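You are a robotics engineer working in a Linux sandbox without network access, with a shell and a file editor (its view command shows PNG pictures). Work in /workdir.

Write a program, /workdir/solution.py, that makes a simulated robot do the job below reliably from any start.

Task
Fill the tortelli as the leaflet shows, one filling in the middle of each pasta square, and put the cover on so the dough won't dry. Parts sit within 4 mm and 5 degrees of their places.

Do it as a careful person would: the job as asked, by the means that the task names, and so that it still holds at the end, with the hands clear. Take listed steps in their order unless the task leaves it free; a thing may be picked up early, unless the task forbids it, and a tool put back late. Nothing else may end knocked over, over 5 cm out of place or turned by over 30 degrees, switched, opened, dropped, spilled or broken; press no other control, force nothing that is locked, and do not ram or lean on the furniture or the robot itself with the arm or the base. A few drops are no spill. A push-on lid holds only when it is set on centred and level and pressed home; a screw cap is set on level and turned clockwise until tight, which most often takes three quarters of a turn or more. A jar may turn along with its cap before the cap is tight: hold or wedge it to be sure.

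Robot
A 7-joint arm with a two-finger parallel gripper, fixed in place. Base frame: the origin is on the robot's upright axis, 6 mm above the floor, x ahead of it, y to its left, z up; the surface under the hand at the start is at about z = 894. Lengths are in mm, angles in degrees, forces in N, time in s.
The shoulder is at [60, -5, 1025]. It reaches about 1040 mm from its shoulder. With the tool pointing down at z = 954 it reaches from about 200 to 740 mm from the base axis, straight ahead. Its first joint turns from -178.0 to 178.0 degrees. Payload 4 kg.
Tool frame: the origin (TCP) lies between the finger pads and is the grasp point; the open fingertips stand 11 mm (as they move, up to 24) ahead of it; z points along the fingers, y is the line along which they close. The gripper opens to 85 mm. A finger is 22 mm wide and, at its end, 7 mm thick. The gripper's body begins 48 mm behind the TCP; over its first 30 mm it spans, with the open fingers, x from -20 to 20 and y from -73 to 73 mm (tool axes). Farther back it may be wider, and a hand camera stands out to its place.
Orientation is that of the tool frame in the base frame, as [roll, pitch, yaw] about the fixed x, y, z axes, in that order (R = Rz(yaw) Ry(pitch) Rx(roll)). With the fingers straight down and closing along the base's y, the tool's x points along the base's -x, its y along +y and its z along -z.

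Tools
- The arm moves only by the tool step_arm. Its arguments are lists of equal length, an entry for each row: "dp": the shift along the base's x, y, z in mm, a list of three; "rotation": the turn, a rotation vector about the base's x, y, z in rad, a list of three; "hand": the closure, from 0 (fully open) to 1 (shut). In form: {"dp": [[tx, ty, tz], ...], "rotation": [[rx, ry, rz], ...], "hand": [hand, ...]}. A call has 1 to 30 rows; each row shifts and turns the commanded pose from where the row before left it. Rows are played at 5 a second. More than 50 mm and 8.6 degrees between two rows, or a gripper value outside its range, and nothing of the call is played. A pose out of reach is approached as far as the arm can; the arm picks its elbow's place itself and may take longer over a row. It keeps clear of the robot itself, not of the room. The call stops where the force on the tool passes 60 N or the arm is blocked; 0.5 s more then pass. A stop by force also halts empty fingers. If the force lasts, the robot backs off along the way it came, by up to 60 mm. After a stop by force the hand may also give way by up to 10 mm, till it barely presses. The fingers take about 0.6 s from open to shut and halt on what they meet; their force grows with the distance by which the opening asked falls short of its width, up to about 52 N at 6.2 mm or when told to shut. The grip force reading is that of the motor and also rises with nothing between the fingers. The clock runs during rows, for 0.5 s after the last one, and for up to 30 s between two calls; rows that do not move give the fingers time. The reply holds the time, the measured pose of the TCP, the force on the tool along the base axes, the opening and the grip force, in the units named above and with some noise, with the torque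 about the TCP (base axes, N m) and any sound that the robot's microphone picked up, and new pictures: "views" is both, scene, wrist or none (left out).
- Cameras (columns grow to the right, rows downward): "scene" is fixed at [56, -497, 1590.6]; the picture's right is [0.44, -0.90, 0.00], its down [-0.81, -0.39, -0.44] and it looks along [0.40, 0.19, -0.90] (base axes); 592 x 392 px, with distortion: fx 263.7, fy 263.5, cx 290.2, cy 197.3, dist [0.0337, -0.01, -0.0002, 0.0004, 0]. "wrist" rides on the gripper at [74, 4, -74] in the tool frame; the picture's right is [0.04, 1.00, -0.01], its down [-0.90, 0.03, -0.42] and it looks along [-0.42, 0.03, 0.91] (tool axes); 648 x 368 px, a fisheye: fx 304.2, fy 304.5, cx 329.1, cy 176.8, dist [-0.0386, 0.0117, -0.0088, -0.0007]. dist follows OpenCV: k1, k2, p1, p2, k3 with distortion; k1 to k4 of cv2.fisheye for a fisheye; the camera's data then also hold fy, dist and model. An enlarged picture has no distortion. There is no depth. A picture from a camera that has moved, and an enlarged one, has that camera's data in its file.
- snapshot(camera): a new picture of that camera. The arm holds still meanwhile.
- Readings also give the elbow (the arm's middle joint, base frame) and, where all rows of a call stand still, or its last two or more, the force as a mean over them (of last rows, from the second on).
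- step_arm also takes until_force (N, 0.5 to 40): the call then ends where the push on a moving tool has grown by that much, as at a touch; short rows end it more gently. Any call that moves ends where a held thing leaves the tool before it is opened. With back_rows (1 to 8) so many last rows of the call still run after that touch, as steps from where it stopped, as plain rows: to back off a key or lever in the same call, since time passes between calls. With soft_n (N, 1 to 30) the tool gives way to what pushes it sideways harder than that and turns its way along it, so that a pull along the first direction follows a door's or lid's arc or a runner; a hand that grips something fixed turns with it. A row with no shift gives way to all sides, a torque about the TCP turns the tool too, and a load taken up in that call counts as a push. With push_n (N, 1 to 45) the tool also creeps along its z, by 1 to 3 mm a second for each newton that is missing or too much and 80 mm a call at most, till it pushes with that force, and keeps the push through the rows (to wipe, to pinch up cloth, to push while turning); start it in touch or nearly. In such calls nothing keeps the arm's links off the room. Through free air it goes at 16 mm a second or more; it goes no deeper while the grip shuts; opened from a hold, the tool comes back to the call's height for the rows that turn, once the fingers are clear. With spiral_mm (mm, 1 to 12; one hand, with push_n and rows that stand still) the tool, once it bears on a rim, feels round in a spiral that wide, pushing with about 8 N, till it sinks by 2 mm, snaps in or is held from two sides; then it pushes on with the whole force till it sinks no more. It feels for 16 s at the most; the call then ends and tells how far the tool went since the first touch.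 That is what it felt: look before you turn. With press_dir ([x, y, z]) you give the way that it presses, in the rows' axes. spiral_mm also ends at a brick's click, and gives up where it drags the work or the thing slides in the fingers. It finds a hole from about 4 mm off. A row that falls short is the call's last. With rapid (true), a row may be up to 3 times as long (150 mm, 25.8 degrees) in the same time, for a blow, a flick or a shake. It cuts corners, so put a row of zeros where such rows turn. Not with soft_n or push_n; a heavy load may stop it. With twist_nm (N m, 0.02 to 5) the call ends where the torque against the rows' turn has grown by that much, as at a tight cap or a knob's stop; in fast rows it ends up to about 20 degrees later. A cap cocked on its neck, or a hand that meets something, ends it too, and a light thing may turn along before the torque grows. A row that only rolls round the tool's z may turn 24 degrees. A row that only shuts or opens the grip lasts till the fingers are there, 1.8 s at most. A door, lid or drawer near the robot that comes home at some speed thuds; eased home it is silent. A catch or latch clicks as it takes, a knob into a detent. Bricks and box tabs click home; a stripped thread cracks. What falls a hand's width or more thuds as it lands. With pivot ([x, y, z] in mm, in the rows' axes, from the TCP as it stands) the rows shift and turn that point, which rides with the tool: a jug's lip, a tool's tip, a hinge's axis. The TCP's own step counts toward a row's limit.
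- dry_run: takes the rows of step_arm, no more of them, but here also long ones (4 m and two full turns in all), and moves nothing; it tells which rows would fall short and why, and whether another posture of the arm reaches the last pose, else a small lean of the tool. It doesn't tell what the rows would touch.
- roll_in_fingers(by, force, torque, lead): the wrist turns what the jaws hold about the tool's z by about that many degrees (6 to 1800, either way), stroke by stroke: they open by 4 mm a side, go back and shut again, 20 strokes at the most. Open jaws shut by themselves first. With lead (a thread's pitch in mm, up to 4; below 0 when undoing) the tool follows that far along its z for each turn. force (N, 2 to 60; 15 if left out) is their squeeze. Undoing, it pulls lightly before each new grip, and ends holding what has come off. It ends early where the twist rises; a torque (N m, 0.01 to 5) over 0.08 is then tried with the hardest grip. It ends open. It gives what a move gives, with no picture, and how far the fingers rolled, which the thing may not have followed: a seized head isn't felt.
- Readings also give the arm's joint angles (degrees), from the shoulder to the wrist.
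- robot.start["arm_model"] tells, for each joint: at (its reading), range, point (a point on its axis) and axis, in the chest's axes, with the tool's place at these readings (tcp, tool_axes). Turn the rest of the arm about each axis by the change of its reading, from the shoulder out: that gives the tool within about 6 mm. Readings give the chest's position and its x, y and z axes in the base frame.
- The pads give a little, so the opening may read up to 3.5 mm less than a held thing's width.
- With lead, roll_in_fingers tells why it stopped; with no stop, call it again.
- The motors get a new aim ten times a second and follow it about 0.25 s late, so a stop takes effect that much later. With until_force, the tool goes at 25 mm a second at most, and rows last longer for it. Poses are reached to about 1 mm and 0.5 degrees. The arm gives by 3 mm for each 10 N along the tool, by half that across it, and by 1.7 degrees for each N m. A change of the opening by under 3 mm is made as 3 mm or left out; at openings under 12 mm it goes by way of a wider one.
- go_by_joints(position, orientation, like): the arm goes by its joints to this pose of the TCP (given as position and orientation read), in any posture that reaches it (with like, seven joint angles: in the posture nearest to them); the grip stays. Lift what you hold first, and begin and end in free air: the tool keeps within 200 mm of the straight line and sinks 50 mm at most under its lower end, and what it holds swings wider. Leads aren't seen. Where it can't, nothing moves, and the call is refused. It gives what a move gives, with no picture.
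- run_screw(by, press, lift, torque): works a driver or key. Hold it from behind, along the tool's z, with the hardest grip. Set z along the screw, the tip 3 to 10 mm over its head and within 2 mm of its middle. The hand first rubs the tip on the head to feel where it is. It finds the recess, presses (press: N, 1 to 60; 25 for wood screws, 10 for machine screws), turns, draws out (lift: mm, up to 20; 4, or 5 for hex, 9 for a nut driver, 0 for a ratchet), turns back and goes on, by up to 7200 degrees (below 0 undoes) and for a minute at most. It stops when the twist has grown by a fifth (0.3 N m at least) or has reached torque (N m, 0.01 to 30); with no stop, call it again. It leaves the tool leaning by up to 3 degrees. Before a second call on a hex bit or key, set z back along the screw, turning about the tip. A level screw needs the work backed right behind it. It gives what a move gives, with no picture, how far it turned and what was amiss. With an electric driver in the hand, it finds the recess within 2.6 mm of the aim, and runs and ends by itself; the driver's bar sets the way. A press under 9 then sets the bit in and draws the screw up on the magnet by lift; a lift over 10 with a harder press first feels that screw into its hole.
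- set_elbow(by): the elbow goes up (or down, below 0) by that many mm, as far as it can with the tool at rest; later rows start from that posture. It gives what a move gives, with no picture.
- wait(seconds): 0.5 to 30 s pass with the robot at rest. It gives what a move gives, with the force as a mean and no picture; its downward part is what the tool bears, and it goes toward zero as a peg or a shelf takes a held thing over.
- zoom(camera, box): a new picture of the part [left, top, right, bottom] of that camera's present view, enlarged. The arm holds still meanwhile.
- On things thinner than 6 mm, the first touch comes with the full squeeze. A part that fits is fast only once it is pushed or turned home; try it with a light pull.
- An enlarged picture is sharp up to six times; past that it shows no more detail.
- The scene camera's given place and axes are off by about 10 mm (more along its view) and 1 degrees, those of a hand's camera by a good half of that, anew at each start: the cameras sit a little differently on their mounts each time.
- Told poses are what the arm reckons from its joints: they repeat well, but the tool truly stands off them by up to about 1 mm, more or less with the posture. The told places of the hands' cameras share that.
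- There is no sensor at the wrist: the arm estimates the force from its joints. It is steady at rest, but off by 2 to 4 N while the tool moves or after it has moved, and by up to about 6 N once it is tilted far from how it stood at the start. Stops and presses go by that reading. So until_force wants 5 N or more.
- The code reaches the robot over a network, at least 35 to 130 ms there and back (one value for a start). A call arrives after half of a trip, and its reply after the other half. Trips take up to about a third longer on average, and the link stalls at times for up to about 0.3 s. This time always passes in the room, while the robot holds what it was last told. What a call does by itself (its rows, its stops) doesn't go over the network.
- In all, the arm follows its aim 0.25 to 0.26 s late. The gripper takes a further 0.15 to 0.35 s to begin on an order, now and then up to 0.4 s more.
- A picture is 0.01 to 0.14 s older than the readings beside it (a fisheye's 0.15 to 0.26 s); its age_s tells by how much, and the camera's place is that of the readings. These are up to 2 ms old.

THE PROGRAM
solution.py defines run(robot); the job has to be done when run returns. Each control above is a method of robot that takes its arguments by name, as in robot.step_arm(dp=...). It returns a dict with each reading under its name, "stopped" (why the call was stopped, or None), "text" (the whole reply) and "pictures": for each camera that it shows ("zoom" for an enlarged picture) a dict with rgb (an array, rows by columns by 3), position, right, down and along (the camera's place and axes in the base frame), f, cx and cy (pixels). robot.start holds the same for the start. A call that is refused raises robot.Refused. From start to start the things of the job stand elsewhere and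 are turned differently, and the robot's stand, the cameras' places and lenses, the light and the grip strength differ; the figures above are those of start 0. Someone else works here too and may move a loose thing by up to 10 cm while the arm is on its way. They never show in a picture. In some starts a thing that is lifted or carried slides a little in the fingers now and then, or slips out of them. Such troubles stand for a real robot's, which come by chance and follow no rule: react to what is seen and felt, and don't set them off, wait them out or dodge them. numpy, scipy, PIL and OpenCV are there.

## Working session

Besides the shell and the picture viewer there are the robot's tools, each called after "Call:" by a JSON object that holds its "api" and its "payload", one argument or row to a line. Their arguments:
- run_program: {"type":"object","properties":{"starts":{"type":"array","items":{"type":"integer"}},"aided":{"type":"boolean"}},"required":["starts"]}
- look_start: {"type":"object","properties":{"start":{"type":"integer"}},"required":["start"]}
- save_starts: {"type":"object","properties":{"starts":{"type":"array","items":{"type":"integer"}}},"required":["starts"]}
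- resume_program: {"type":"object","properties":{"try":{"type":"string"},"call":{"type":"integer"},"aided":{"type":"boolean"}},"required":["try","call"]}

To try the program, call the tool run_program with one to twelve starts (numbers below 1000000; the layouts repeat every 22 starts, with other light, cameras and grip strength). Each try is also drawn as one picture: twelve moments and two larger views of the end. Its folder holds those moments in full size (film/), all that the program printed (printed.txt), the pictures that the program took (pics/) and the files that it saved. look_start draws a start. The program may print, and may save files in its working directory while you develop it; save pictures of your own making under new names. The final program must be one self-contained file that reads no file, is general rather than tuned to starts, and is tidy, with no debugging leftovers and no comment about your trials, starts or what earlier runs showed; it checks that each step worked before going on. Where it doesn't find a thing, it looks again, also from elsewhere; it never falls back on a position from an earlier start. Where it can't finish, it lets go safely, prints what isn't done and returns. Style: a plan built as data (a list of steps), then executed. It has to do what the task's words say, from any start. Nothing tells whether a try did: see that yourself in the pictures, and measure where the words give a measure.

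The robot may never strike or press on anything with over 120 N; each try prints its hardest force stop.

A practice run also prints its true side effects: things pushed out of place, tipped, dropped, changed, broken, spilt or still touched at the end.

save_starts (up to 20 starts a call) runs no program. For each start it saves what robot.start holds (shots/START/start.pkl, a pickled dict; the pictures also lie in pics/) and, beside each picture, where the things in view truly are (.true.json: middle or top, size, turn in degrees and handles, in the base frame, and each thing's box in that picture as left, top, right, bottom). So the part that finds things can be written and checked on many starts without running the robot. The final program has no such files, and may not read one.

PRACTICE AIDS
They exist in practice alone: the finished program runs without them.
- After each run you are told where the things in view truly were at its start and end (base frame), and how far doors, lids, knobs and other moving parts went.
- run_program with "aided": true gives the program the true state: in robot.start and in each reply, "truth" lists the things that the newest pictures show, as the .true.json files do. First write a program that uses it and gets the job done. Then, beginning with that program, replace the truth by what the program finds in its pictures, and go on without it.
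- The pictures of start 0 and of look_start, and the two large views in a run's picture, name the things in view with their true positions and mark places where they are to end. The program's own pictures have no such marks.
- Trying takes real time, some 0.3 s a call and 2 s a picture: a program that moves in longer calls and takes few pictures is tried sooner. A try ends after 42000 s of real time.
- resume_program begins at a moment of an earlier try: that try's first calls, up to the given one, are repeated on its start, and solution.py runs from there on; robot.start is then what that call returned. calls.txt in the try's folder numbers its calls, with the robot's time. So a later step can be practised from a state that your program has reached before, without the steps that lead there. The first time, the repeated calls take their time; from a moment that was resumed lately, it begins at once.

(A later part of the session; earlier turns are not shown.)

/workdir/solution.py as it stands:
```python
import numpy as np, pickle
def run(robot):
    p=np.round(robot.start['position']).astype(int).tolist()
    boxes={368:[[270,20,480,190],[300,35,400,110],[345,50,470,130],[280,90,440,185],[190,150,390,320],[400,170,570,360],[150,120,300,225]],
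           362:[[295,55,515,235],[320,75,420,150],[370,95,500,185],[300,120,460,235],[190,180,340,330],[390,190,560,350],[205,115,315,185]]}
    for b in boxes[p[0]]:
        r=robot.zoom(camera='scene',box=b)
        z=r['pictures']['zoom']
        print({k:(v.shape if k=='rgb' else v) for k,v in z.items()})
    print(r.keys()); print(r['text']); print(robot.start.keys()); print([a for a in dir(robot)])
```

Call:
{"api": "run_program", "payload": {
  "starts": [9,8]
}}

```text
start 9: the program ran to its end; ended at 1 s after 7 calls; force stops 0; side effects: none; picture: runs/004_start9/film.png
truly, at the start (base frame, mm): lined tortelli board middle [538.0, -250.0, 916.0], turned 171.0 degrees; frozen spinach filling middle [636.0, -63.0, 924.0], turned 39.0 degrees; frozen spinach filling middle [503.0, -8.0, 924.0], turned 13.0 degrees; frozen spinach filling middle [558.0, -53.0, 924.0], turned 75.0 degrees; frozen spinach filling middle [688.0, 19.0, 924.0], turned -178.0 degrees; frozen spinach filling middle [483.0, 66.0, 924.0], turned -12.0 degrees; frozen chickpea filling middle [678.0, -27.0, 924.0], turned 35.0 degrees; frozen chickpea filling middle [449.0, -27.0, 924.0], turned 102.0 degrees; frozen chickpea filling middle [579.0, 47.0, 924.0], turned -33.0 degrees; frozen chickpea filling middle [645.0, 9.0, 924.0], turned -43.0 degrees; frozen chickpea filling middle [539.0, 33.0, 924.0], turned -74.0 degrees; clear pasta cover middle [689.0, -579.0, 940.0], turned 26.0 degrees; filling tray middle [575.0, -8.0, 916.0], turned -99.0 degrees; thumb nut middle [464.0, 212.0, 918.0], turned -87.0 degrees; black top knob middle [549.0, 176.0, 922.0], turned -123.0 degrees
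truly, at the end (base frame, mm): lined tortelli board middle [538.0, -250.0, 916.0], turned 171.0 degrees; frozen spinach filling middle [636.0, -63.0, 924.0], turned 39.0 degrees; frozen spinach filling middle [503.0, -8.0, 924.0], turned 13.0 degrees; frozen spinach filling middle [558.0, -53.0, 924.0], turned 75.0 degrees; frozen spinach filling middle [688.0, 19.0, 924.0], turned -178.0 degrees; frozen spinach filling middle [483.0, 66.0, 924.0], turned -12.0 degrees; frozen chickpea filling middle [678.0, -27.0, 924.0], turned 35.0 degrees; frozen chickpea filling middle [449.0, -27.0, 924.0], turned 102.0 degrees; frozen chickpea filling middle [579.0, 47.0, 924.0], turned -33.0 degrees; frozen chickpea filling middle [645.0, 9.0, 924.0], turned -43.0 degrees; frozen chickpea filling middle [539.0, 33.0, 924.0], turned -74.0 degrees; clear pasta cover middle [689.0, -579.0, 940.0], turned 26.0 degrees; filling tray middle [575.0, -8.0, 916.0], turned -99.0 degrees; thumb nut middle [464.0, 212.0, 918.0], turned -87.0 degrees; black top knob middle [549.0, 176.0, 922.0], turned -123.0 degrees
054, -0.4494, -0.6569]), 'along': array([ 0.5274,  0.3915, -0.754 ]), 'f': 720.3, 'cx': 125.2, 'cy': 408.4, 'age_s': 0.124, 'rgb': (393, 592, 3)}
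{'position': array([ 227.9, -494.1, 1448. ]), 'right': array([ 0.596, -0.803,  0.   ]), 'down': array([-0.6054, -0.4494, -0.6569]), 'along': array([ 0.5274,  0.3915, -0.754 ]), 'f': 1631.4, 'cx': 38.3, 'cy': 846.3, 'age_s': 0.114, 'rgb': (393, 592, 3)}
{'position': array([ 227.9, -494.1, 1448. ]), 'right': array([ 0.596, -0.803,  0.   ]), 'down': array([-0.6054, -0.4494, -0.6569]), 'along': array([ 0.5274,  0.3915, -0.754 ]), 'f': 1482.5, 'cx': -210.5, 'cy': 703.5, 'age_s': 0.128, 'rgb': (393, 592, 3)}
{'position': array([ 227.9, -494.1, 1448. ]), 'right': array([ 0.596, -0.803,  0.   ]), 'down': array([-0.6054, -0.4494, -0.6569]), 'along': array([ 0.5274,  0.3915, -0.754 ]), 'f': 1155.3, 'cx': 76.6, 'cy': 416.2, 'age_s': 0.128, 'rgb': (393, 592, 3)}
{'position': array([ 227.9, -494.1, 1448. ]), 'right': array([ 0.596, -0.803,  0.   ]), 'down': array([-0.6054, -0.4494, -0.6569]), 'along': array([ 0.5274,  0.3915, -0.754 ]), 'f': 721.3, 'cx': 320.9, 'cy': 108.6, 'age_s': 0.119, 'rgb': (393, 592, 3)}
{'position': array([ 227.9, -494.1, 1448. ]), 'right': array([ 0.596, -0.803,  0.   ]), 'down': array([-0.6054, -0.4494, -0.6569]), 'along': array([ 0.5274,  0.3915, -0.754 ]), 'f': 647.3, 'cx': -43.6, 'cy': 56.0, 'age_s': 0.109, 'rgb': (393, 592, 3)}
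{'position': array([ 227.9, -494.1, 1448. ]), 'right': array([ 0.596, -0.803,  0.   ]), 'down': array([-0.6054, -0.4494, -0.6569]), 'along': array([ 0.5274,  0.3915, -0.754 ]), 'f': 1164.1, 'cx': 579.1, 'cy': 287.5, 'age_s': 0.133, 'rgb': (393, 592, 3)}
dict_keys(['stopped', 'text', '3.74 times; it has an f, cx and cy of its own', 'pictures'])
3.74 times; it has an f, cx and cy of its own
dict_keys(['stopped', 'text', 'time_s', 'position', 'orientation', 'contact_force', 'wrist_torque', 'finger_gap', 'grip_force', 'joint angles', 'elbow', 'chest position', 'chest axes', 'pictures', 'arm_model'])
['Refused', '__class__', '__copy__', '__deepcopy__', '__delattr__', '__dict__', '__dir__', '__doc__', '__eq__', '__firstlineno__', '__format__', '__ge__', '__getattr__', '__getattribute__', '__getstate__', '__gt__', '__hash__', '__init__', '__init_subclass__', '__le__', '__lt__', '__module__', '__ne__', '__new__', '__reduce__', '__reduce_ex__', '__repr__', '__setattr__', '__sizeof__', '__static_attributes__', '__str__', '__subclasshook__', '__weakref__', '_answer', '_n', 'start']

start 8: the program ran to its end; ended at 1 s after 7 calls; force stops 0; side effects: none; picture: runs/004_start8/film.png
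truly, at the start (base frame, mm): lined tortelli board middle [429.0, -349.0, 901.0], turned 38.0 degrees; frozen chickpea filling middle [707.0, -49.0, 909.0], turned 74.0 degrees; frozen chickpea filling middle [523.0, 19.0, 909.0], turned 26.0 degrees; frozen chickpea filling middle [640.0, -6.0, 909.0], turned 14.0 degrees; frozen chickpea filling middle [551.0, -75.0, 909.0], turned 36.0 degrees; frozen chickpea filling middle [765.0, 6.0, 909.0], turned -128.0 degrees; frozen spinach filling middle [714.0, 16.0, 909.0], turned -154.0 degrees; frozen spinach filling middle [602.0, -72.0, 909.0], turned 41.0 degrees; frozen spinach filling middle [652.0, -79.0, 909.0], turned 119.0 degrees; frozen spinach filling middle [576.0, -4.0, 909.0], turned -6.0 degrees; frozen spinach filling middle [752.0, -46.0, 909.0], turned -98.0 degrees; clear pasta cover middle [707.0, -711.0, 926.0], turned -6.0 degrees; black top knob middle [516.0, 93.0, 907.0], turned -126.0 degrees; thumb nut middle [498.0, 156.0, 903.0], turned -104.0 degrees; filling tray middle [648.0, -30.0, 901.0], turned -92.0 degrees; thumb nut middle [502.0, 230.0, 903.0], turned -150.0 degrees
truly, at the end (base frame, mm): lined tortelli board middle [429.0, -349.0, 901.0], turned 38.0 degrees; frozen chickpea filling middle [707.0, -49.0, 909.0], turned 74.0 degrees; frozen chickpea filling middle [523.0, 19.0, 909.0], turned 26.0 degrees; frozen chickpea filling middle [640.0, -6.0, 909.0], turned 14.0 degrees; frozen chickpea filling middle [551.0, -75.0, 909.0], turned 36.0 degrees; frozen chickpea filling middle [765.0, 6.0, 909.0], turned -128.0 degrees; frozen spinach filling middle [714.0, 16.0, 909.0], turned -154.0 degrees; frozen spinach filling middle [602.0, -72.0, 909.0], turned 41.0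 degrees; frozen spinach filling middle [652.0, -79.0, 909.0], turned 119.0 degrees; frozen spinach filling middle [576.0, -4.0, 909.0], turned -6.0 degrees; frozen spinach filling middle [752.0, -46.0, 909.0], turned -98.0 degrees; clear pasta cover middle [707.0, -711.0, 926.0], turned -6.0 degrees; black top knob middle [516.0, 93.0, 907.0], turned -126.0 degrees; thumb nut middle [498.0, 156.0, 903.0], turned -104.0 degrees; filling tray middle [648.0, -30.0, 901.0], turned -92.0 degrees; thumb nut middle [502.0, 230.0, 903.0], turned -150.0 degrees
.6936]), 'along': array([ 0.5017,  0.479 , -0.7203]), 'f': 573.0, 'cx': 80.5, 'cy': 296.1, 'age_s': 0.069, 'rgb': (393, 592, 3)}
{'position': array([ 227.6, -642.8, 1433.3]), 'right': array([ 0.6906, -0.7233,  0.    ]), 'down': array([-0.521 , -0.4974, -0.6936]), 'along': array([ 0.5017,  0.479 , -0.7203]), 'f': 1372.1, 'cx': -51.6, 'cy': 608.2, 'age_s': 0.072, 'rgb': (393, 592, 3)}
{'position': array([ 227.6, -642.8, 1433.3]), 'right': array([ 0.6906, -0.7233,  0.    ]), 'down': array([-0.521 , -0.4974, -0.6936]), 'along': array([ 0.5017,  0.479 , -0.7203]), 'f': 1144.0, 'cx': -268.0, 'cy': 419.6, 'age_s': 0.085, 'rgb': (393, 592, 3)}
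{'position': array([ 227.6, -642.8, 1433.3]), 'right': array([ 0.6906, -0.7233,  0.    ]), 'down': array([-0.521 , -0.4974, -0.6936]), 'along': array([ 0.5017,  0.479 , -0.7203]), 'f': 887.3, 'cx': 40.0, 'cy': 243.4, 'age_s': 0.098, 'rgb': (393, 592, 3)}
{'position': array([ 227.6, -642.8, 1433.3]), 'right': array([ 0.6906, -0.7233,  0.    ]), 'down': array([-0.521 , -0.4974, -0.6936]), 'along': array([ 0.5017,  0.479 , -0.7203]), 'f': 690.1, 'cx': 396.5, 'cy': 30.3, 'age_s': 0.045, 'rgb': (393, 592, 3)}
{'position': array([ 227.6, -642.8, 1433.3]), 'right': array([ 0.6906, -0.7233,  0.    ]), 'down': array([-0.521 , -0.4974, -0.6936]), 'along': array([ 0.5017,  0.479 , -0.7203]), 'f': 655.0, 'cx': -118.3, 'cy': 3.4, 'age_s': 0.048, 'rgb': (393, 592, 3)}
{'position': array([ 227.6, -642.8, 1433.3]), 'right': array([ 0.6906, -0.7233,  0.    ]), 'down': array([-0.521 , -0.4974, -0.6936]), 'along': array([ 0.5017,  0.479 , -0.7203]), 'f': 1404.8, 'cx': 529.1, 'cy': 419.2, 'age_s': 0.051, 'rgb': (393, 592, 3)}
dict_keys(['stopped', 'text', '5.43 times; it has an f, cx and cy of its own', 'pictures'])
5.43 times; it has an f, cx and cy of its own
dict_keys(['stopped', 'text', 'time_s', 'position', 'orientation', 'contact_force', 'wrist_torque', 'finger_gap', 'grip_force', 'joint angles', 'elbow', 'chest position', 'chest axes', 'pictures', 'arm_model'])
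['Refused', '__class__', '__copy__', '__deepcopy__', '__delattr__', '__dict__', '__dir__', '__doc__', '__eq__', '__firstlineno__', '__format__', '__ge__', '__getattr__', '__getattribute__', '__getstate__', '__gt__', '__hash__', '__init__', '__init_subclass__', '__le__', '__lt__', '__module__', '__ne__', '__new__', '__reduce__', '__reduce_ex__', '__repr__', '__setattr__', '__sizeof__', '__static_attributes__', '__str__', '__subclasshook__', '__weakref__', '_answer', '_n', 'start']
```

```bash
cd /workdir && ls runs/004_start9 runs/004_start9/pics && cat > mont.py <<'E'
import sys,cv2,numpy as np
def mont(ims,cols,out,scale=1,labels=None):
    ims=[cv2.imread(i) if isinstance(i,str) else i.copy() for i in ims]
    if scale!=1: ims=[cv2.resize(i,None,fx=scale,fy=scale,interpolation=cv2.INTER_AREA if scale<1 else cv2.INTER_CUBIC) for i in ims]
    h=max(i.shape[0] for i in ims);w=max(i.shape[1] for i in ims)
    rows=-(-len(ims)//cols)
    o=np.zeros((rows*h,cols*w,3),np.uint8)
    for k,i in enumerate(ims):
        if i.ndim==2:i=np.dstack([i]*3)
        i=np.ascontiguousarray(i)
        if labels: cv2.putText(i,str(labels[k]),(4,16),0,0.55,(0,0,255),2)
        o[k//cols*h:k//cols*h+i.shape[0],k%cols*w:k%cols*w+i.shape[1]]=i
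    cv2.imwrite(out,o)
if __name__=='__main__':
    mont(sys.argv[4:],int(sys.argv[2]),sys.argv[1],float(sys.argv[3]))
E
python3 mont.py view/a.png 3 1 $(ls runs/004_start9/pics/*zoom*.png) $(ls runs/004_start8/pics/*zoom*.png | sed -n 2,3p)
```

```text
runs/004_start9:
calls.txt
film
film.png
pics
printed.txt
solution.py

runs/004_start9/pics:
000_scene.json
000_scene.png
000_wrist.json
000_wrist.png
001_zoom.json
001_zoom.png
002_zoom.json
002_zoom.png
003_zoom.json
003_zoom.png
004_zoom.json
004_zoom.png
005_zoom.json
005_zoom.png
006_zoom.json
006_zoom.png
007_zoom.json
007_zoom.png
```

View /workdir/view/a.png

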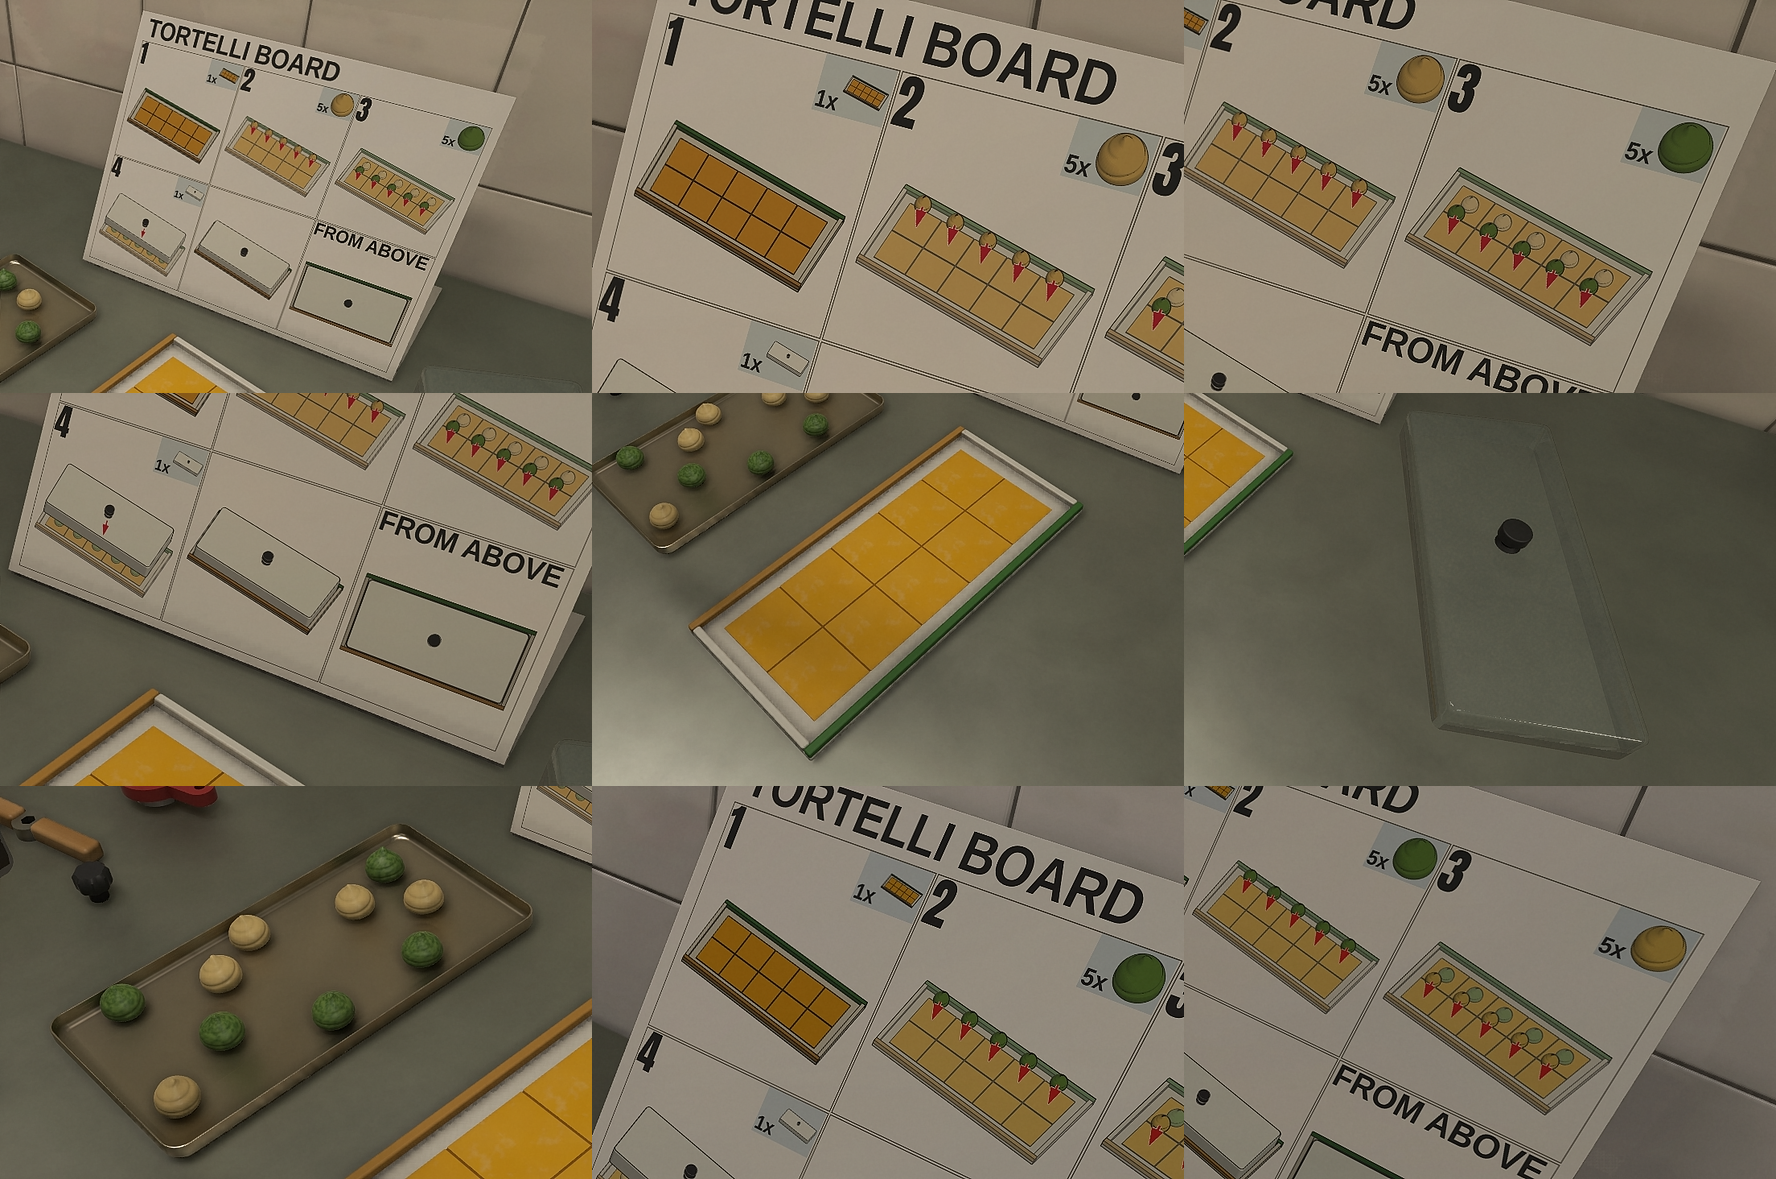

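```bash
cd /workdir && python3 - <<'E'
import json,pickle,numpy as np,itertools
seen=set()
for s in range(40):
    d=pickle.load(open(f'shots/{s}/start.pkl','rb'))
    F={}
    for c in('scene','wrist'):
        j=json.load(open(f'shots/{s}/pics/000_{c}.true.json'))
        for t in j['things']:
            if 'leaflet' in t['name'] or t['name'] not in seen or (t['tilt']!=0 and 'fill' in t['name']): print(s,t); seen.add(t['name'])
            if 'frozen' in t['name']: F[tuple(t['centre'])]=1
    P=np.array(list(F))
    dm=min(np.linalg.norm(a-b) for a,b in itertools.combinations(P,2))
    w=d['pictures']['wrist']
    from scipy.spatial.transform import Rotation as Ro
    R=Ro.from_euler('xyz',d['orientation'],degrees=True).as_matrix()
    if s<24:print(s,len(P),round(dm),round(np.hypot(P[:,0]-60,P[:,1]).max()),np.round(R.T@(w['position']-d['position']),0),np.round(R.T@w['along'],2),w['f'],w['rgb'].shape[:2],w['model'],d['pictures']['scene']['position'].round())
E
```

```text
0 {'name': 'lined tortelli board', 'centre': [478.0, -361.0, 901.0], 'size': [390.0, 183.0, 15.0], 'yaw': -125.0, 'tilt': 0, 'foot_top_z': [894.0, 909.0], 'box': [255, 109, 372, 230]}
0 {'name': 'frozen chickpea filling', 'centre': [750.0, -200.0, 910.0], 'size': [31.0, 31.0, 23.0], 'yaw': 166.0, 'tilt': 0, 'foot_top_z': [898.0, 922.0], 'box': [294, 83, 303, 92]}
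0 {'name': 'frozen spinach filling', 'centre': [645.0, -27.0, 910.0], 'size': [31.0, 31.0, 23.0], 'yaw': 171.0, 'tilt': 0, 'foot_top_z': [898.0, 922.0], 'box': [238, 88, 246, 97]}
0 {'name': 'clear pasta cover', 'centre': [257.0, -647.0, 928.0], 'size': [371.0, 163.0, 69.0], 'yaw': -31.0, 'tilt': 0, 'foot_top_z': [894.0, 963.0], 'box': [299, 205, 462, 350]}
0 {'name': 'filling tray', 'centre': [681.0, -97.0, 900.0], 'size': [150.0, 278.0, 12.0], 'yaw': -123.0, 'tilt': 0, 'foot_top_z': [894.0, 906.0], 'box': [220, 66, 307, 123]}
0 10 45 742 [ 74.   4. -74.] [-0.42  0.03  0.9 ] 304.2 (368, 648) fisheye [  56. -497. 1591.]
1 10 43 685 [ 76.   5. -74.] [-0.39  0.04  0.92] 312.4 (368, 648) fisheye [  56.  493. 1597.]
2 {'name': 'black top knob', 'centre': [523.0, 9.0, 919.0], 'size': [26.0, 26.0, 26.0], 'yaw': -129.0, 'tilt': 0, 'foot_top_z': [906.0, 932.0], 'box': [200, 157, 208, 165]}
2 {'name': 'thumb nut', 'centre': [439.0, 129.0, 914.0], 'size': [26.0, 26.0, 16.0], 'yaw': -60.0, 'tilt': 0, 'foot_top_z': [906.0, 922.0], 'box': [161, 160, 169, 167]}
2 {'name': 'wooden cross handle', 'centre': [571.0, 101.0, 914.0], 'size': [150.0, 26.0, 16.0], 'yaw': -73.0, 'tilt': 0, 'foot_top_z': [906.0, 923.0], 'box': [177, 142, 213, 152]}
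2 10 40 602 [ 83.   5. -78.] [-0.39  0.05  0.92] 313.3 (368, 648) fisheye [  58. -646. 1624.]
3 10 47 678 [ 77.   1. -74.] [-0.43  0.04  0.9 ] 309.6 (368, 648) fisheye [ 410. -640. 1426.]
4 10 45 687 [ 77.  -6. -78.] [-0.48  0.01  0.88] 309.6 (368, 648) fisheye [ 400.  637. 1446.]
5 10 43 598 [ 81.   2. -78.] [-0.49 -0.03  0.87] 307.8 (368, 648) fisheye [ 226.  488. 1440.]
6 10 45 638 [ 81.   3. -77.] [-0.48  0.02  0.88] 320.0 (368, 648) fisheye [  54.  639. 1599.]
7 10 48 617 [ 78.   2. -78.] [-0.42 -0.03  0.91] 326.5 (368, 648) fisheye [  58. -646. 1594.]
8 10 45 705 [ 85.  -1. -80.] [-0.41 -0.03  0.91] 330.5 (368, 648) fisheye [ 228. -643. 1433.]
9 10 42 628 [ 83.  -3. -72.] [-0.37 -0.02  0.93] 325.6 (368, 648) fisheye [ 228. -494. 1448.]
10 10 40 582 [ 85.  -6. -79.] [-0.36  0.02  0.93] 318.0 (368, 648) fisheye [  60.  490. 1471.]
11 10 44 594 [ 81.   4. -77.] [-0.47  0.    0.88] 318.2 (368, 648) fisheye [  52.  486. 1441.]
12 10 43 693 [ 78.  -6. -79.] [-0.46  0.02  0.89] 309.3 (368, 648) fisheye [  59. -496. 1598.]
13 {'name': 'tortelli leaflet', 'centre': [663.0, -513.0, 1046.0], 'size': [439.0, 201.0, 277.0], 'yaw': -132.0, 'tilt': 0, 'foot_top_z': [907.0, 1185.0], 'box': [321, 198, 608, 368]}
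13 {'name': 'tortelli leaflet', 'centre': [663.0, -513.0, 1046.0], 'size': [439.0, 201.0, 277.0], 'yaw': -132.0, 'tilt': 0, 'foot_top_z': [907.0, 1185.0], 'box': [-2, 184, 309, 491]}
13 10 41 710 [ 79.  -3. -74.] [-0.39  0.01  0.92] 311.4 (368, 648) fisheye [ 398. -646. 1603.]
14 10 46 703 [ 81.   1. -75.] [-0.41  0.03  0.91] 312.3 (368, 648) fisheye [ 221.  638. 1438.]
15 10 51 679 [ 80.  -2. -73.] [-0.49  0.01  0.87] 300.4 (368, 648) fisheye [  62.  493. 1435.]
16 10 44 638 [ 78.   5. -80.] [-0.37 -0.01  0.93] 323.6 (368, 648) fisheye [  53.  489. 1594.]
17 10 41 604 [ 79.  -2. -80.] [-0.44  0.03  0.9 ] 341.3 (368, 648) fisheye [  55.  490. 1440.]
18 10 46 638 [ 80.   2. -79.] [-0.43  0.04  0.9 ] 334.9 (368, 648) fisheye [ 224.  637. 1595.]
19 10 41 692 [ 78.  -5. -74.] [-0.4  -0.04  0.92] 321.2 (368, 648) fisheye [  58. -644. 1605.]
20 10 42 627 [ 83.   3. -74.] [-0.5   0.03  0.87] 336.8 (368, 648) fisheye [ 406. -644. 1593.]
21 10 47 634 [ 84.  -5. -74.] [-0.49 -0.01  0.87] 340.5 (368, 648) fisheye [ 402.  638. 1450.]
22 10 45 742 [ 83.  -0. -78.] [-0.44  0.04  0.9 ] 325.0 (368, 648) fisheye [  60. -647. 1433.]
23 10 44 685 [ 86.   3. -79.] [-0.46 -0.03  0.89] 327.0 (368, 648) fisheye [  60. -492. 1441.]
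36 {'name': 'tortelli leaflet', 'centre': [892.0, 5.0, 1038.0], 'size': [448.0, 205.0, 283.0], 'yaw': -86.0, 'tilt': 0, 'foot_top_z': [897.0, 1180.0], 'box': [-23, 117, 173, 283]}
36 {'name': 'tortelli leaflet', 'centre': [892.0, 5.0, 1038.0], 'size': [448.0, 205.0, 283.0], 'yaw': -86.0, 'tilt': 0, 'foot_top_z': [897.0, 1180.0], 'box': [178, 305, 513, 474]}
```

View /workdir/runs/004_start9/film.png

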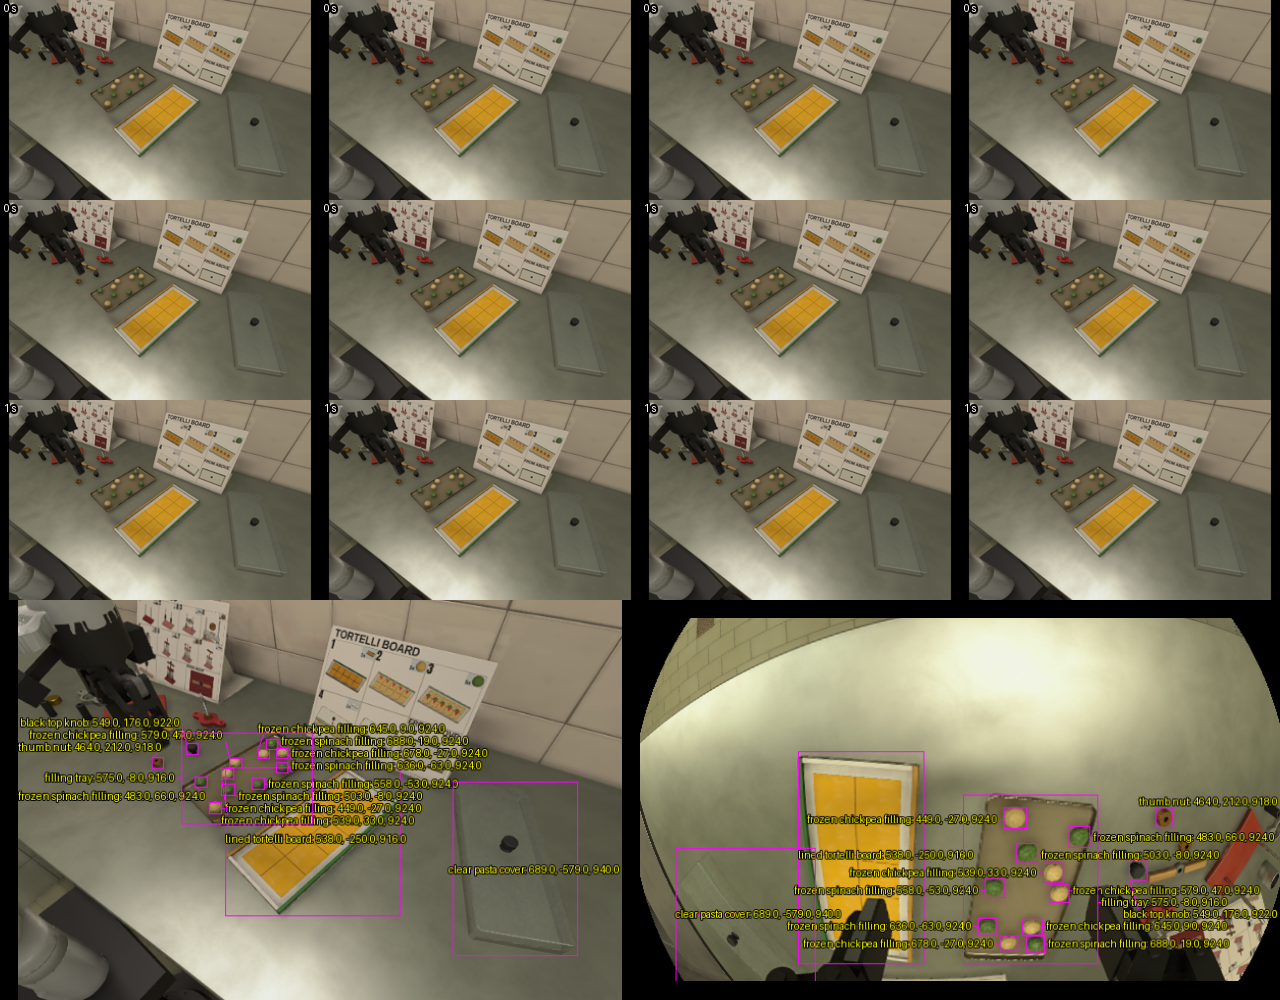

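```bash
mkdir -p /workdir/dev && cd /workdir && cat > dev/base.py <<'E'
import numpy as np, cv2
from scipy.spatial.transform import Rotation

def unit(deg):
    return np.array([np.cos(np.radians(deg)), np.sin(np.radians(deg)), 0.0])
def wrap(deg, period=360.0):
    return (deg + period / 2) % period - period / 2
def bearing(v):
    return np.degrees(np.arctan2(v[1], v[0]))
UP=np.array([0,0,1.0])
def tool_axes(heading, lean):
    s, c = np.sin(np.radians(lean)), np.cos(np.radians(lean))
    x, z = c * unit(heading) + s * UP, s * unit(heading) - c * UP
    return np.column_stack([x, np.cross(z, x), z])

class Arm:
    def __init__(s, robot):
        s.robot=robot; s.hand=0.0; s.note(robot.start)
        w=robot.start['pictures']['wrist']
        s.cam_at=s.R.T@(w['position']-s.p)
        s.cam_axes=s.R.T@np.column_stack([w['right'],w['down'],w['along']])
        s.shoulder=np.array([60,0,1025.])
    def note(s,r):
        s.last=r; s.p=np.array(r['position'],float)
        s.R=Rotation.from_euler('xyz',r['orientation'],degrees=True).as_matrix()
        s.q=np.array(r['joint angles'])
        s.heading=bearing(np.cross(UP,s.R[:,1])); s.lean=np.degrees(np.arctan2(s.R[2,0],-s.R[2,2]))
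    def move(s,p,heading,lean,hand=None,step=45,**kw):
        p=np.array(p,float)
        if hand is not None: s.hand=hand
        az0=bearing(s.p-s.shoulder); az1=bearing(p-s.shoulder)
        rel0=s.q[6]+wrap(s.heading-az0-s.q[6])
        turn=wrap(heading-az1)-rel0+wrap(az1-az0)
        n=int(max(np.linalg.norm(p-s.p)/step,np.hypot(turn,lean-s.lean)/7.5))+1
        P=[s.p+(p-s.p)*k/n for k in range(n+1)]
        Rs=[s.R]+[tool_axes(s.heading+turn*k/n,s.lean+(lean-s.lean)*k/n) for k in range(1,n+1)]
        dp=[(P[k+1]-P[k]).tolist() for k in range(n)]
        ro=[Rotation.from_matrix(Rs[k+1]@Rs[k].T).as_rotvec().tolist() for k in range(n)]
        for i in range(0,n,30):
            r=s.robot.step_arm(dp=dp[i:i+30],rotation=ro[i:i+30],hand=[s.hand]*len(dp[i:i+30]),**kw)
            s.note(r)
            if r['stopped']: break
        print('move',p.round(1),round(heading),lean,'err',(s.p-p).round(1),round(wrap(s.heading-heading),1),round(s.lean-lean,1),r['stopped'],s.q.round(),r['elbow'],r['contact_force'],r['finger_gap'],r['time_s'])
        return r
    def view(s,target,dist,heading,lean,up=8):
        R=tool_axes(heading,lean)
        d=R@s.cam_axes@np.array([0,-np.sin(np.radians(up)),np.cos(np.radians(up))])
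        return s.move(np.array(target)-dist*d-R@s.cam_at,heading,lean)
E
python3 - <<'E'
import json,pickle,numpy as np
L={}
for s in range(40):
    for c in('scene','wrist'):
        for t in json.load(open(f'/workdir/shots/{s}/pics/000_{c}.true.json'))['things']:
            l=L.setdefault(s%22,[])
            if not any(u['name']==t['name'] and np.linalg.norm(np.subtract(u['centre'],t['centre']))<5 for u in l): l.append(t)
print({k:sum('frozen' in t['name'] for t in v) for k,v in L.items()})
json.dump(L,open('/workdir/dev/layouts.json','w'))
E
cat dev/base.py > solution.py; cat >> solution.py <<'E'
import pickle,os
def run(robot):
    print(os.getcwd(), os.path.exists('/workdir/dev/base.py'), type(robot.start['truth']))
    T=robot.start['truth']
    if isinstance(T,dict): print(T.keys()); T=T['things']
    get=lambda n:[t for t in T if n in t['name']]
    B=np.array(get('board')[0]['centre']); C=np.array(get('cover')[0]['centre']); F=np.mean([t['centre'] for t in get('frozen')],0)
    a=Arm(robot); shots=[]
    def snap(tag,box=None):
        robot.wait(seconds=0.5)
        pic=robot.zoom(camera='wrist',box=box)['pictures']['zoom'] if box else robot.snapshot(camera='wrist')['pictures']['wrist']
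        r=robot.wait(seconds=0.5); a.note(r)
        shots.append(dict(tag=tag,pic=pic,p=a.p,R=a.R))
    az=bearing(B-a.shoulder)
    a.move(a.shoulder+unit(az)*380+[0,0,200],az,25)
    snap('high')
    a.move(a.shoulder+unit(az*.7)*450+[0,0,130],az*.7,70)
    snap('leaf'); snap('leafz',[174,0,474,170])
    a.view(B,330,az,25); snap('board')
    pickle.dump(dict(shots=shots,truth=T,start=robot.start),open('data.pkl','wb'))
E
```

```text
{0: 10, 1: 10, 2: 10, 3: 10, 4: 10, 5: 10, 6: 10, 7: 10, 8: 10, 9: 10, 10: 10, 11: 10, 12: 10, 13: 10, 14: 10, 15: 10, 16: 10, 17: 10, 18: 10, 19: 10, 20: 10, 21: 10}
```

Call:
{"api": "run_program", "payload": {
  "starts": [0,2],
  "aided": true
}}

```text
start 0: the program ran to its end; ended at 19 s after 15 calls; force stops 0; side effects: none; picture: runs/005_start0/film.png
truly, at the start (base frame, mm): lined tortelli board middle [478.0, -361.0, 901.0], turned -125.0 degrees; frozen chickpea filling middle [750.0, -200.0, 910.0], turned 166.0 degrees; frozen chickpea filling middle [757.0, -91.0, 910.0], turned -119.0 degrees; frozen chickpea filling middle [631.0, -90.0, 910.0], turned -33.0 degrees; frozen chickpea filling middle [583.0, -43.0, 910.0], turned -136.0 degrees; frozen chickpea filling middle [791.0, -126.0, 910.0], turned -14.0 degrees; frozen spinach filling middle [645.0, -27.0, 910.0], turned 171.0 degrees; frozen spinach filling middle [668.0, -116.0, 910.0], turned 93.0 degrees; frozen spinach filling middle [698.0, -61.0, 910.0], turned -46.0 degrees; frozen spinach filling middle [610.0, 10.0, 910.0], turned 173.0 degrees; frozen spinach filling middle [694.0, -166.0, 910.0], turned -48.0 degrees; clear pasta cover middle [257.0, -647.0, 928.0], turned -31.0 degrees; filling tray middle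 [681.0, -97.0, 900.0], turned -123.0 degrees
truly, at the end (base frame, mm): lined tortelli board middle [478.0, -361.0, 901.0], turned -125.0 degrees; frozen chickpea filling middle [750.0, -200.0, 910.0], turned 166.0 degrees; frozen chickpea filling middle [757.0, -91.0, 910.0], turned -119.0 degrees; frozen chickpea filling middle [631.0, -90.0, 910.0], turned -33.0 degrees; frozen chickpea filling middle [583.0, -43.0, 910.0], turned -136.0 degrees; frozen chickpea filling middle [791.0, -126.0, 910.0], turned -14.0 degrees; frozen spinach filling middle [645.0, -27.0, 910.0], turned 171.0 degrees; frozen spinach filling middle [668.0, -116.0, 910.0], turned 93.0 degrees; frozen spinach filling middle [698.0, -61.0, 910.0], turned -46.0 degrees; frozen spinach filling middle [610.0, 10.0, 910.0], turned 173.0 degrees; frozen spinach filling middle [694.0, -166.0, 910.0], turned -48.0 degrees; clear pasta cover middle [257.0, -647.0, 928.0], turned -31.0 degrees; tortelli leaflet middle [657.0, -528.0, 1019.0], turned -138.0 degrees; filling tray middle [681.0, -97.0, 900.0], turned -123.0 degrees
/workdir/runs/005_start0 True <class 'list'>
move [ 347.6 -248.4 1225. ] -41 25 err [-1.1 -0.1 -0.1] 0.1 0.0 None [ -8. -10.  26.  87.   7.  77.  -7.] [-10.9, 3.9, 1440.0] [1.0, 1.1, 0.5] 85.3 4.4
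move [ 455.2 -215.2 1155. ] -29 70 err [ 0.3  0.1 -0.2] -0.1 0.0 None [-50. -15. -16. 137.  29. -15. -29.] [-14.2, 79.2, 1431.1] [1.7, 2.1, 0.6] 85.3 9.2
move [ 424.7 -298.3 1129.7] -41 25 err [ 0.1 -0.6  0.1] -0.2 -0.2 None [-1.  4. 42. 93. -4. 59.  2.] [92.1, -7.1, 1443.9] [1.2, 1.5, -1.0] 85.3 16.4

start 2: the program ran to its end; ended at 19 s after 15 calls; force stops 0; side effects: none; picture: runs/005_start2/film.png
truly, at the start (base frame, mm): lined tortelli board middle [555.0, -465.0, 913.0], turned -102.0 degrees; frozen spinach filling middle [455.0, -214.0, 921.0], turned -20.0 degrees; frozen spinach filling middle [512.0, -194.0, 921.0], turned -95.0 degrees; frozen spinach filling middle [566.0, -72.0, 921.0], turned -158.0 degrees; frozen spinach filling middle [608.0, -119.0, 921.0], turned -55.0 degrees; frozen spinach filling middle [654.0, -100.0, 921.0], turned 170.0 degrees; frozen chickpea filling middle [436.0, -144.0, 921.0], turned -117.0 degrees; frozen chickpea filling middle [495.0, -134.0, 921.0], turned -66.0 degrees; frozen chickpea filling middle [536.0, -99.0, 921.0], turned -165.0 degrees; frozen chickpea filling middle [536.0, -151.0, 921.0], turned 33.0 degrees; frozen chickpea filling middle [602.0, -52.0, 921.0], turned -16.0 degrees; clear pasta cover middle [621.0, -803.0, 937.0], turned 174.0 degrees; filling tray middle [541.0, -131.0, 912.0], turned -60.0 degrees; black top knob middle [523.0, 9.0, 919.0], turned -129.0 degrees; thumb nut middle [439.0, 129.0, 914.0], turned -60.0 degrees; wooden cross handle middle [571.0, 101.0, 914.0], turned -73.0 degrees
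truly, at the end (base frame, mm): lined tortelli board middle [555.0, -465.0, 913.0], turned -102.0 degrees; frozen spinach filling middle [455.0, -214.0, 921.0], turned -20.0 degrees; frozen spinach filling middle [512.0, -194.0, 921.0], turned -95.0 degrees; frozen spinach filling middle [566.0, -72.0, 921.0], turned -158.0 degrees; frozen spinach filling middle [608.0, -119.0, 921.0], turned -55.0 degrees; frozen spinach filling middle [654.0, -100.0, 921.0], turned 170.0 degrees; frozen chickpea filling middle [436.0, -144.0, 921.0], turned -117.0 degrees; frozen chickpea filling middle [495.0, -134.0, 921.0], turned -66.0 degrees; frozen chickpea filling middle [536.0, -99.0, 921.0], turned -165.0 degrees; frozen chickpea filling middle [536.0, -151.0, 921.0], turned 33.0 degrees; frozen chickpea filling middle [602.0, -52.0, 921.0], turned -16.0 degrees; clear pasta cover middle [621.0, -803.0, 937.0], turned 174.0 degrees; filling tray middle [541.0, -131.0, 912.0], turned -60.0 degrees; tortelli leaflet middle [832.0, -433.0, 1042.0], turned -88.0 degrees; black top knob middle [523.0, 9.0, 919.0], turned -129.0 degrees
/workdir/runs/005_start2 True <class 'list'>
move [ 337.  -260.2 1225. ] -43 25 err [ 0.4 -0.2  0.6] 0.1 0.1 None [ -3. -11.  31.  87.   9.  77.  -9.] [-15.0, -1.9, 1439.0] [-0.6, -0.4, -0.6] 85.3 4.4
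move [ 448.7 -226.7 1155. ] -30 70 err [-0.2  0.3 -0.1] 0.1 -0.2 None [-56. -15. -18. 137.  35. -16. -36.] [-7.0, 88.0, 1431.0] [0.8, 1.6, -1.6] 85.3 9.0
move [ 498.1 -380.9 1132.2] -43 25 err [ 0.3  0.1 -0.2] -0.1 0.1 None [ -9.  22.  49.  74. -23.  66.  14.] [222.1, -34.1, 1412.0] [0.8, 0.5, 0.0] 85.3 16.5
```

```bash
cd /workdir && ls runs/005_start0/pics | grep png | tr '\n' ' '; cat runs/005_start0/calls.txt | cut -c1-150; python3 - <<'E'
import pickle,sys
from mont import mont
ims=[]
for s in (0,2):
    d=pickle.load(open(f'runs/005_start{s}/data.pkl','rb'))
    ims+=[x['pic']['rgb'][...,::-1] for x in d['shots']]
    print({k:v for k,v in d['shots'][2]['pic'].items() if k!='rgb'})
mont(ims,2,'view/a.png')
E
```

```text
000_scene.png 000_wrist.png 004_wrist.png 008_wrist.png 012_zoom.png 017_wrist.png 1 4.4 s step_arm
2 5.5 s wait
3 5.6 s snapshot
4 6.7 s wait
5 9.2 s step_arm
6 10.3 s wait
7 10.4 s snapshot
8 11.6 s wait
9 12.7 s wait
10 12.8 s zoom
11 13.9 s wait
12 16.4 s step_arm
13 17.5 s wait
14 17.6 s snapshot
15 18.8 s wait
{'position': array([ 415.4, -196.9, 1250. ]), 'right': array([-0.4773, -0.8773,  0.0491]), 'down': array([-0.6392,  0.3083, -0.7046]), 'along': array([ 0.603 , -0.3677, -0.7079]), 'f': 507.7, 'cx': 337.8, 'cy': 522.0, 'age_s': 0.237}
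{'position': array([ 408. , -208.8, 1260.4]), 'right': array([-0.5256, -0.8492,  0.0502]), 'down': array([-0.6038,  0.3308, -0.7253]), 'along': array([ 0.5993, -0.4115, -0.6866]), 'f': 521.2, 'cx': 358.7, 'cy': 529.9, 'age_s': 0.166}
```

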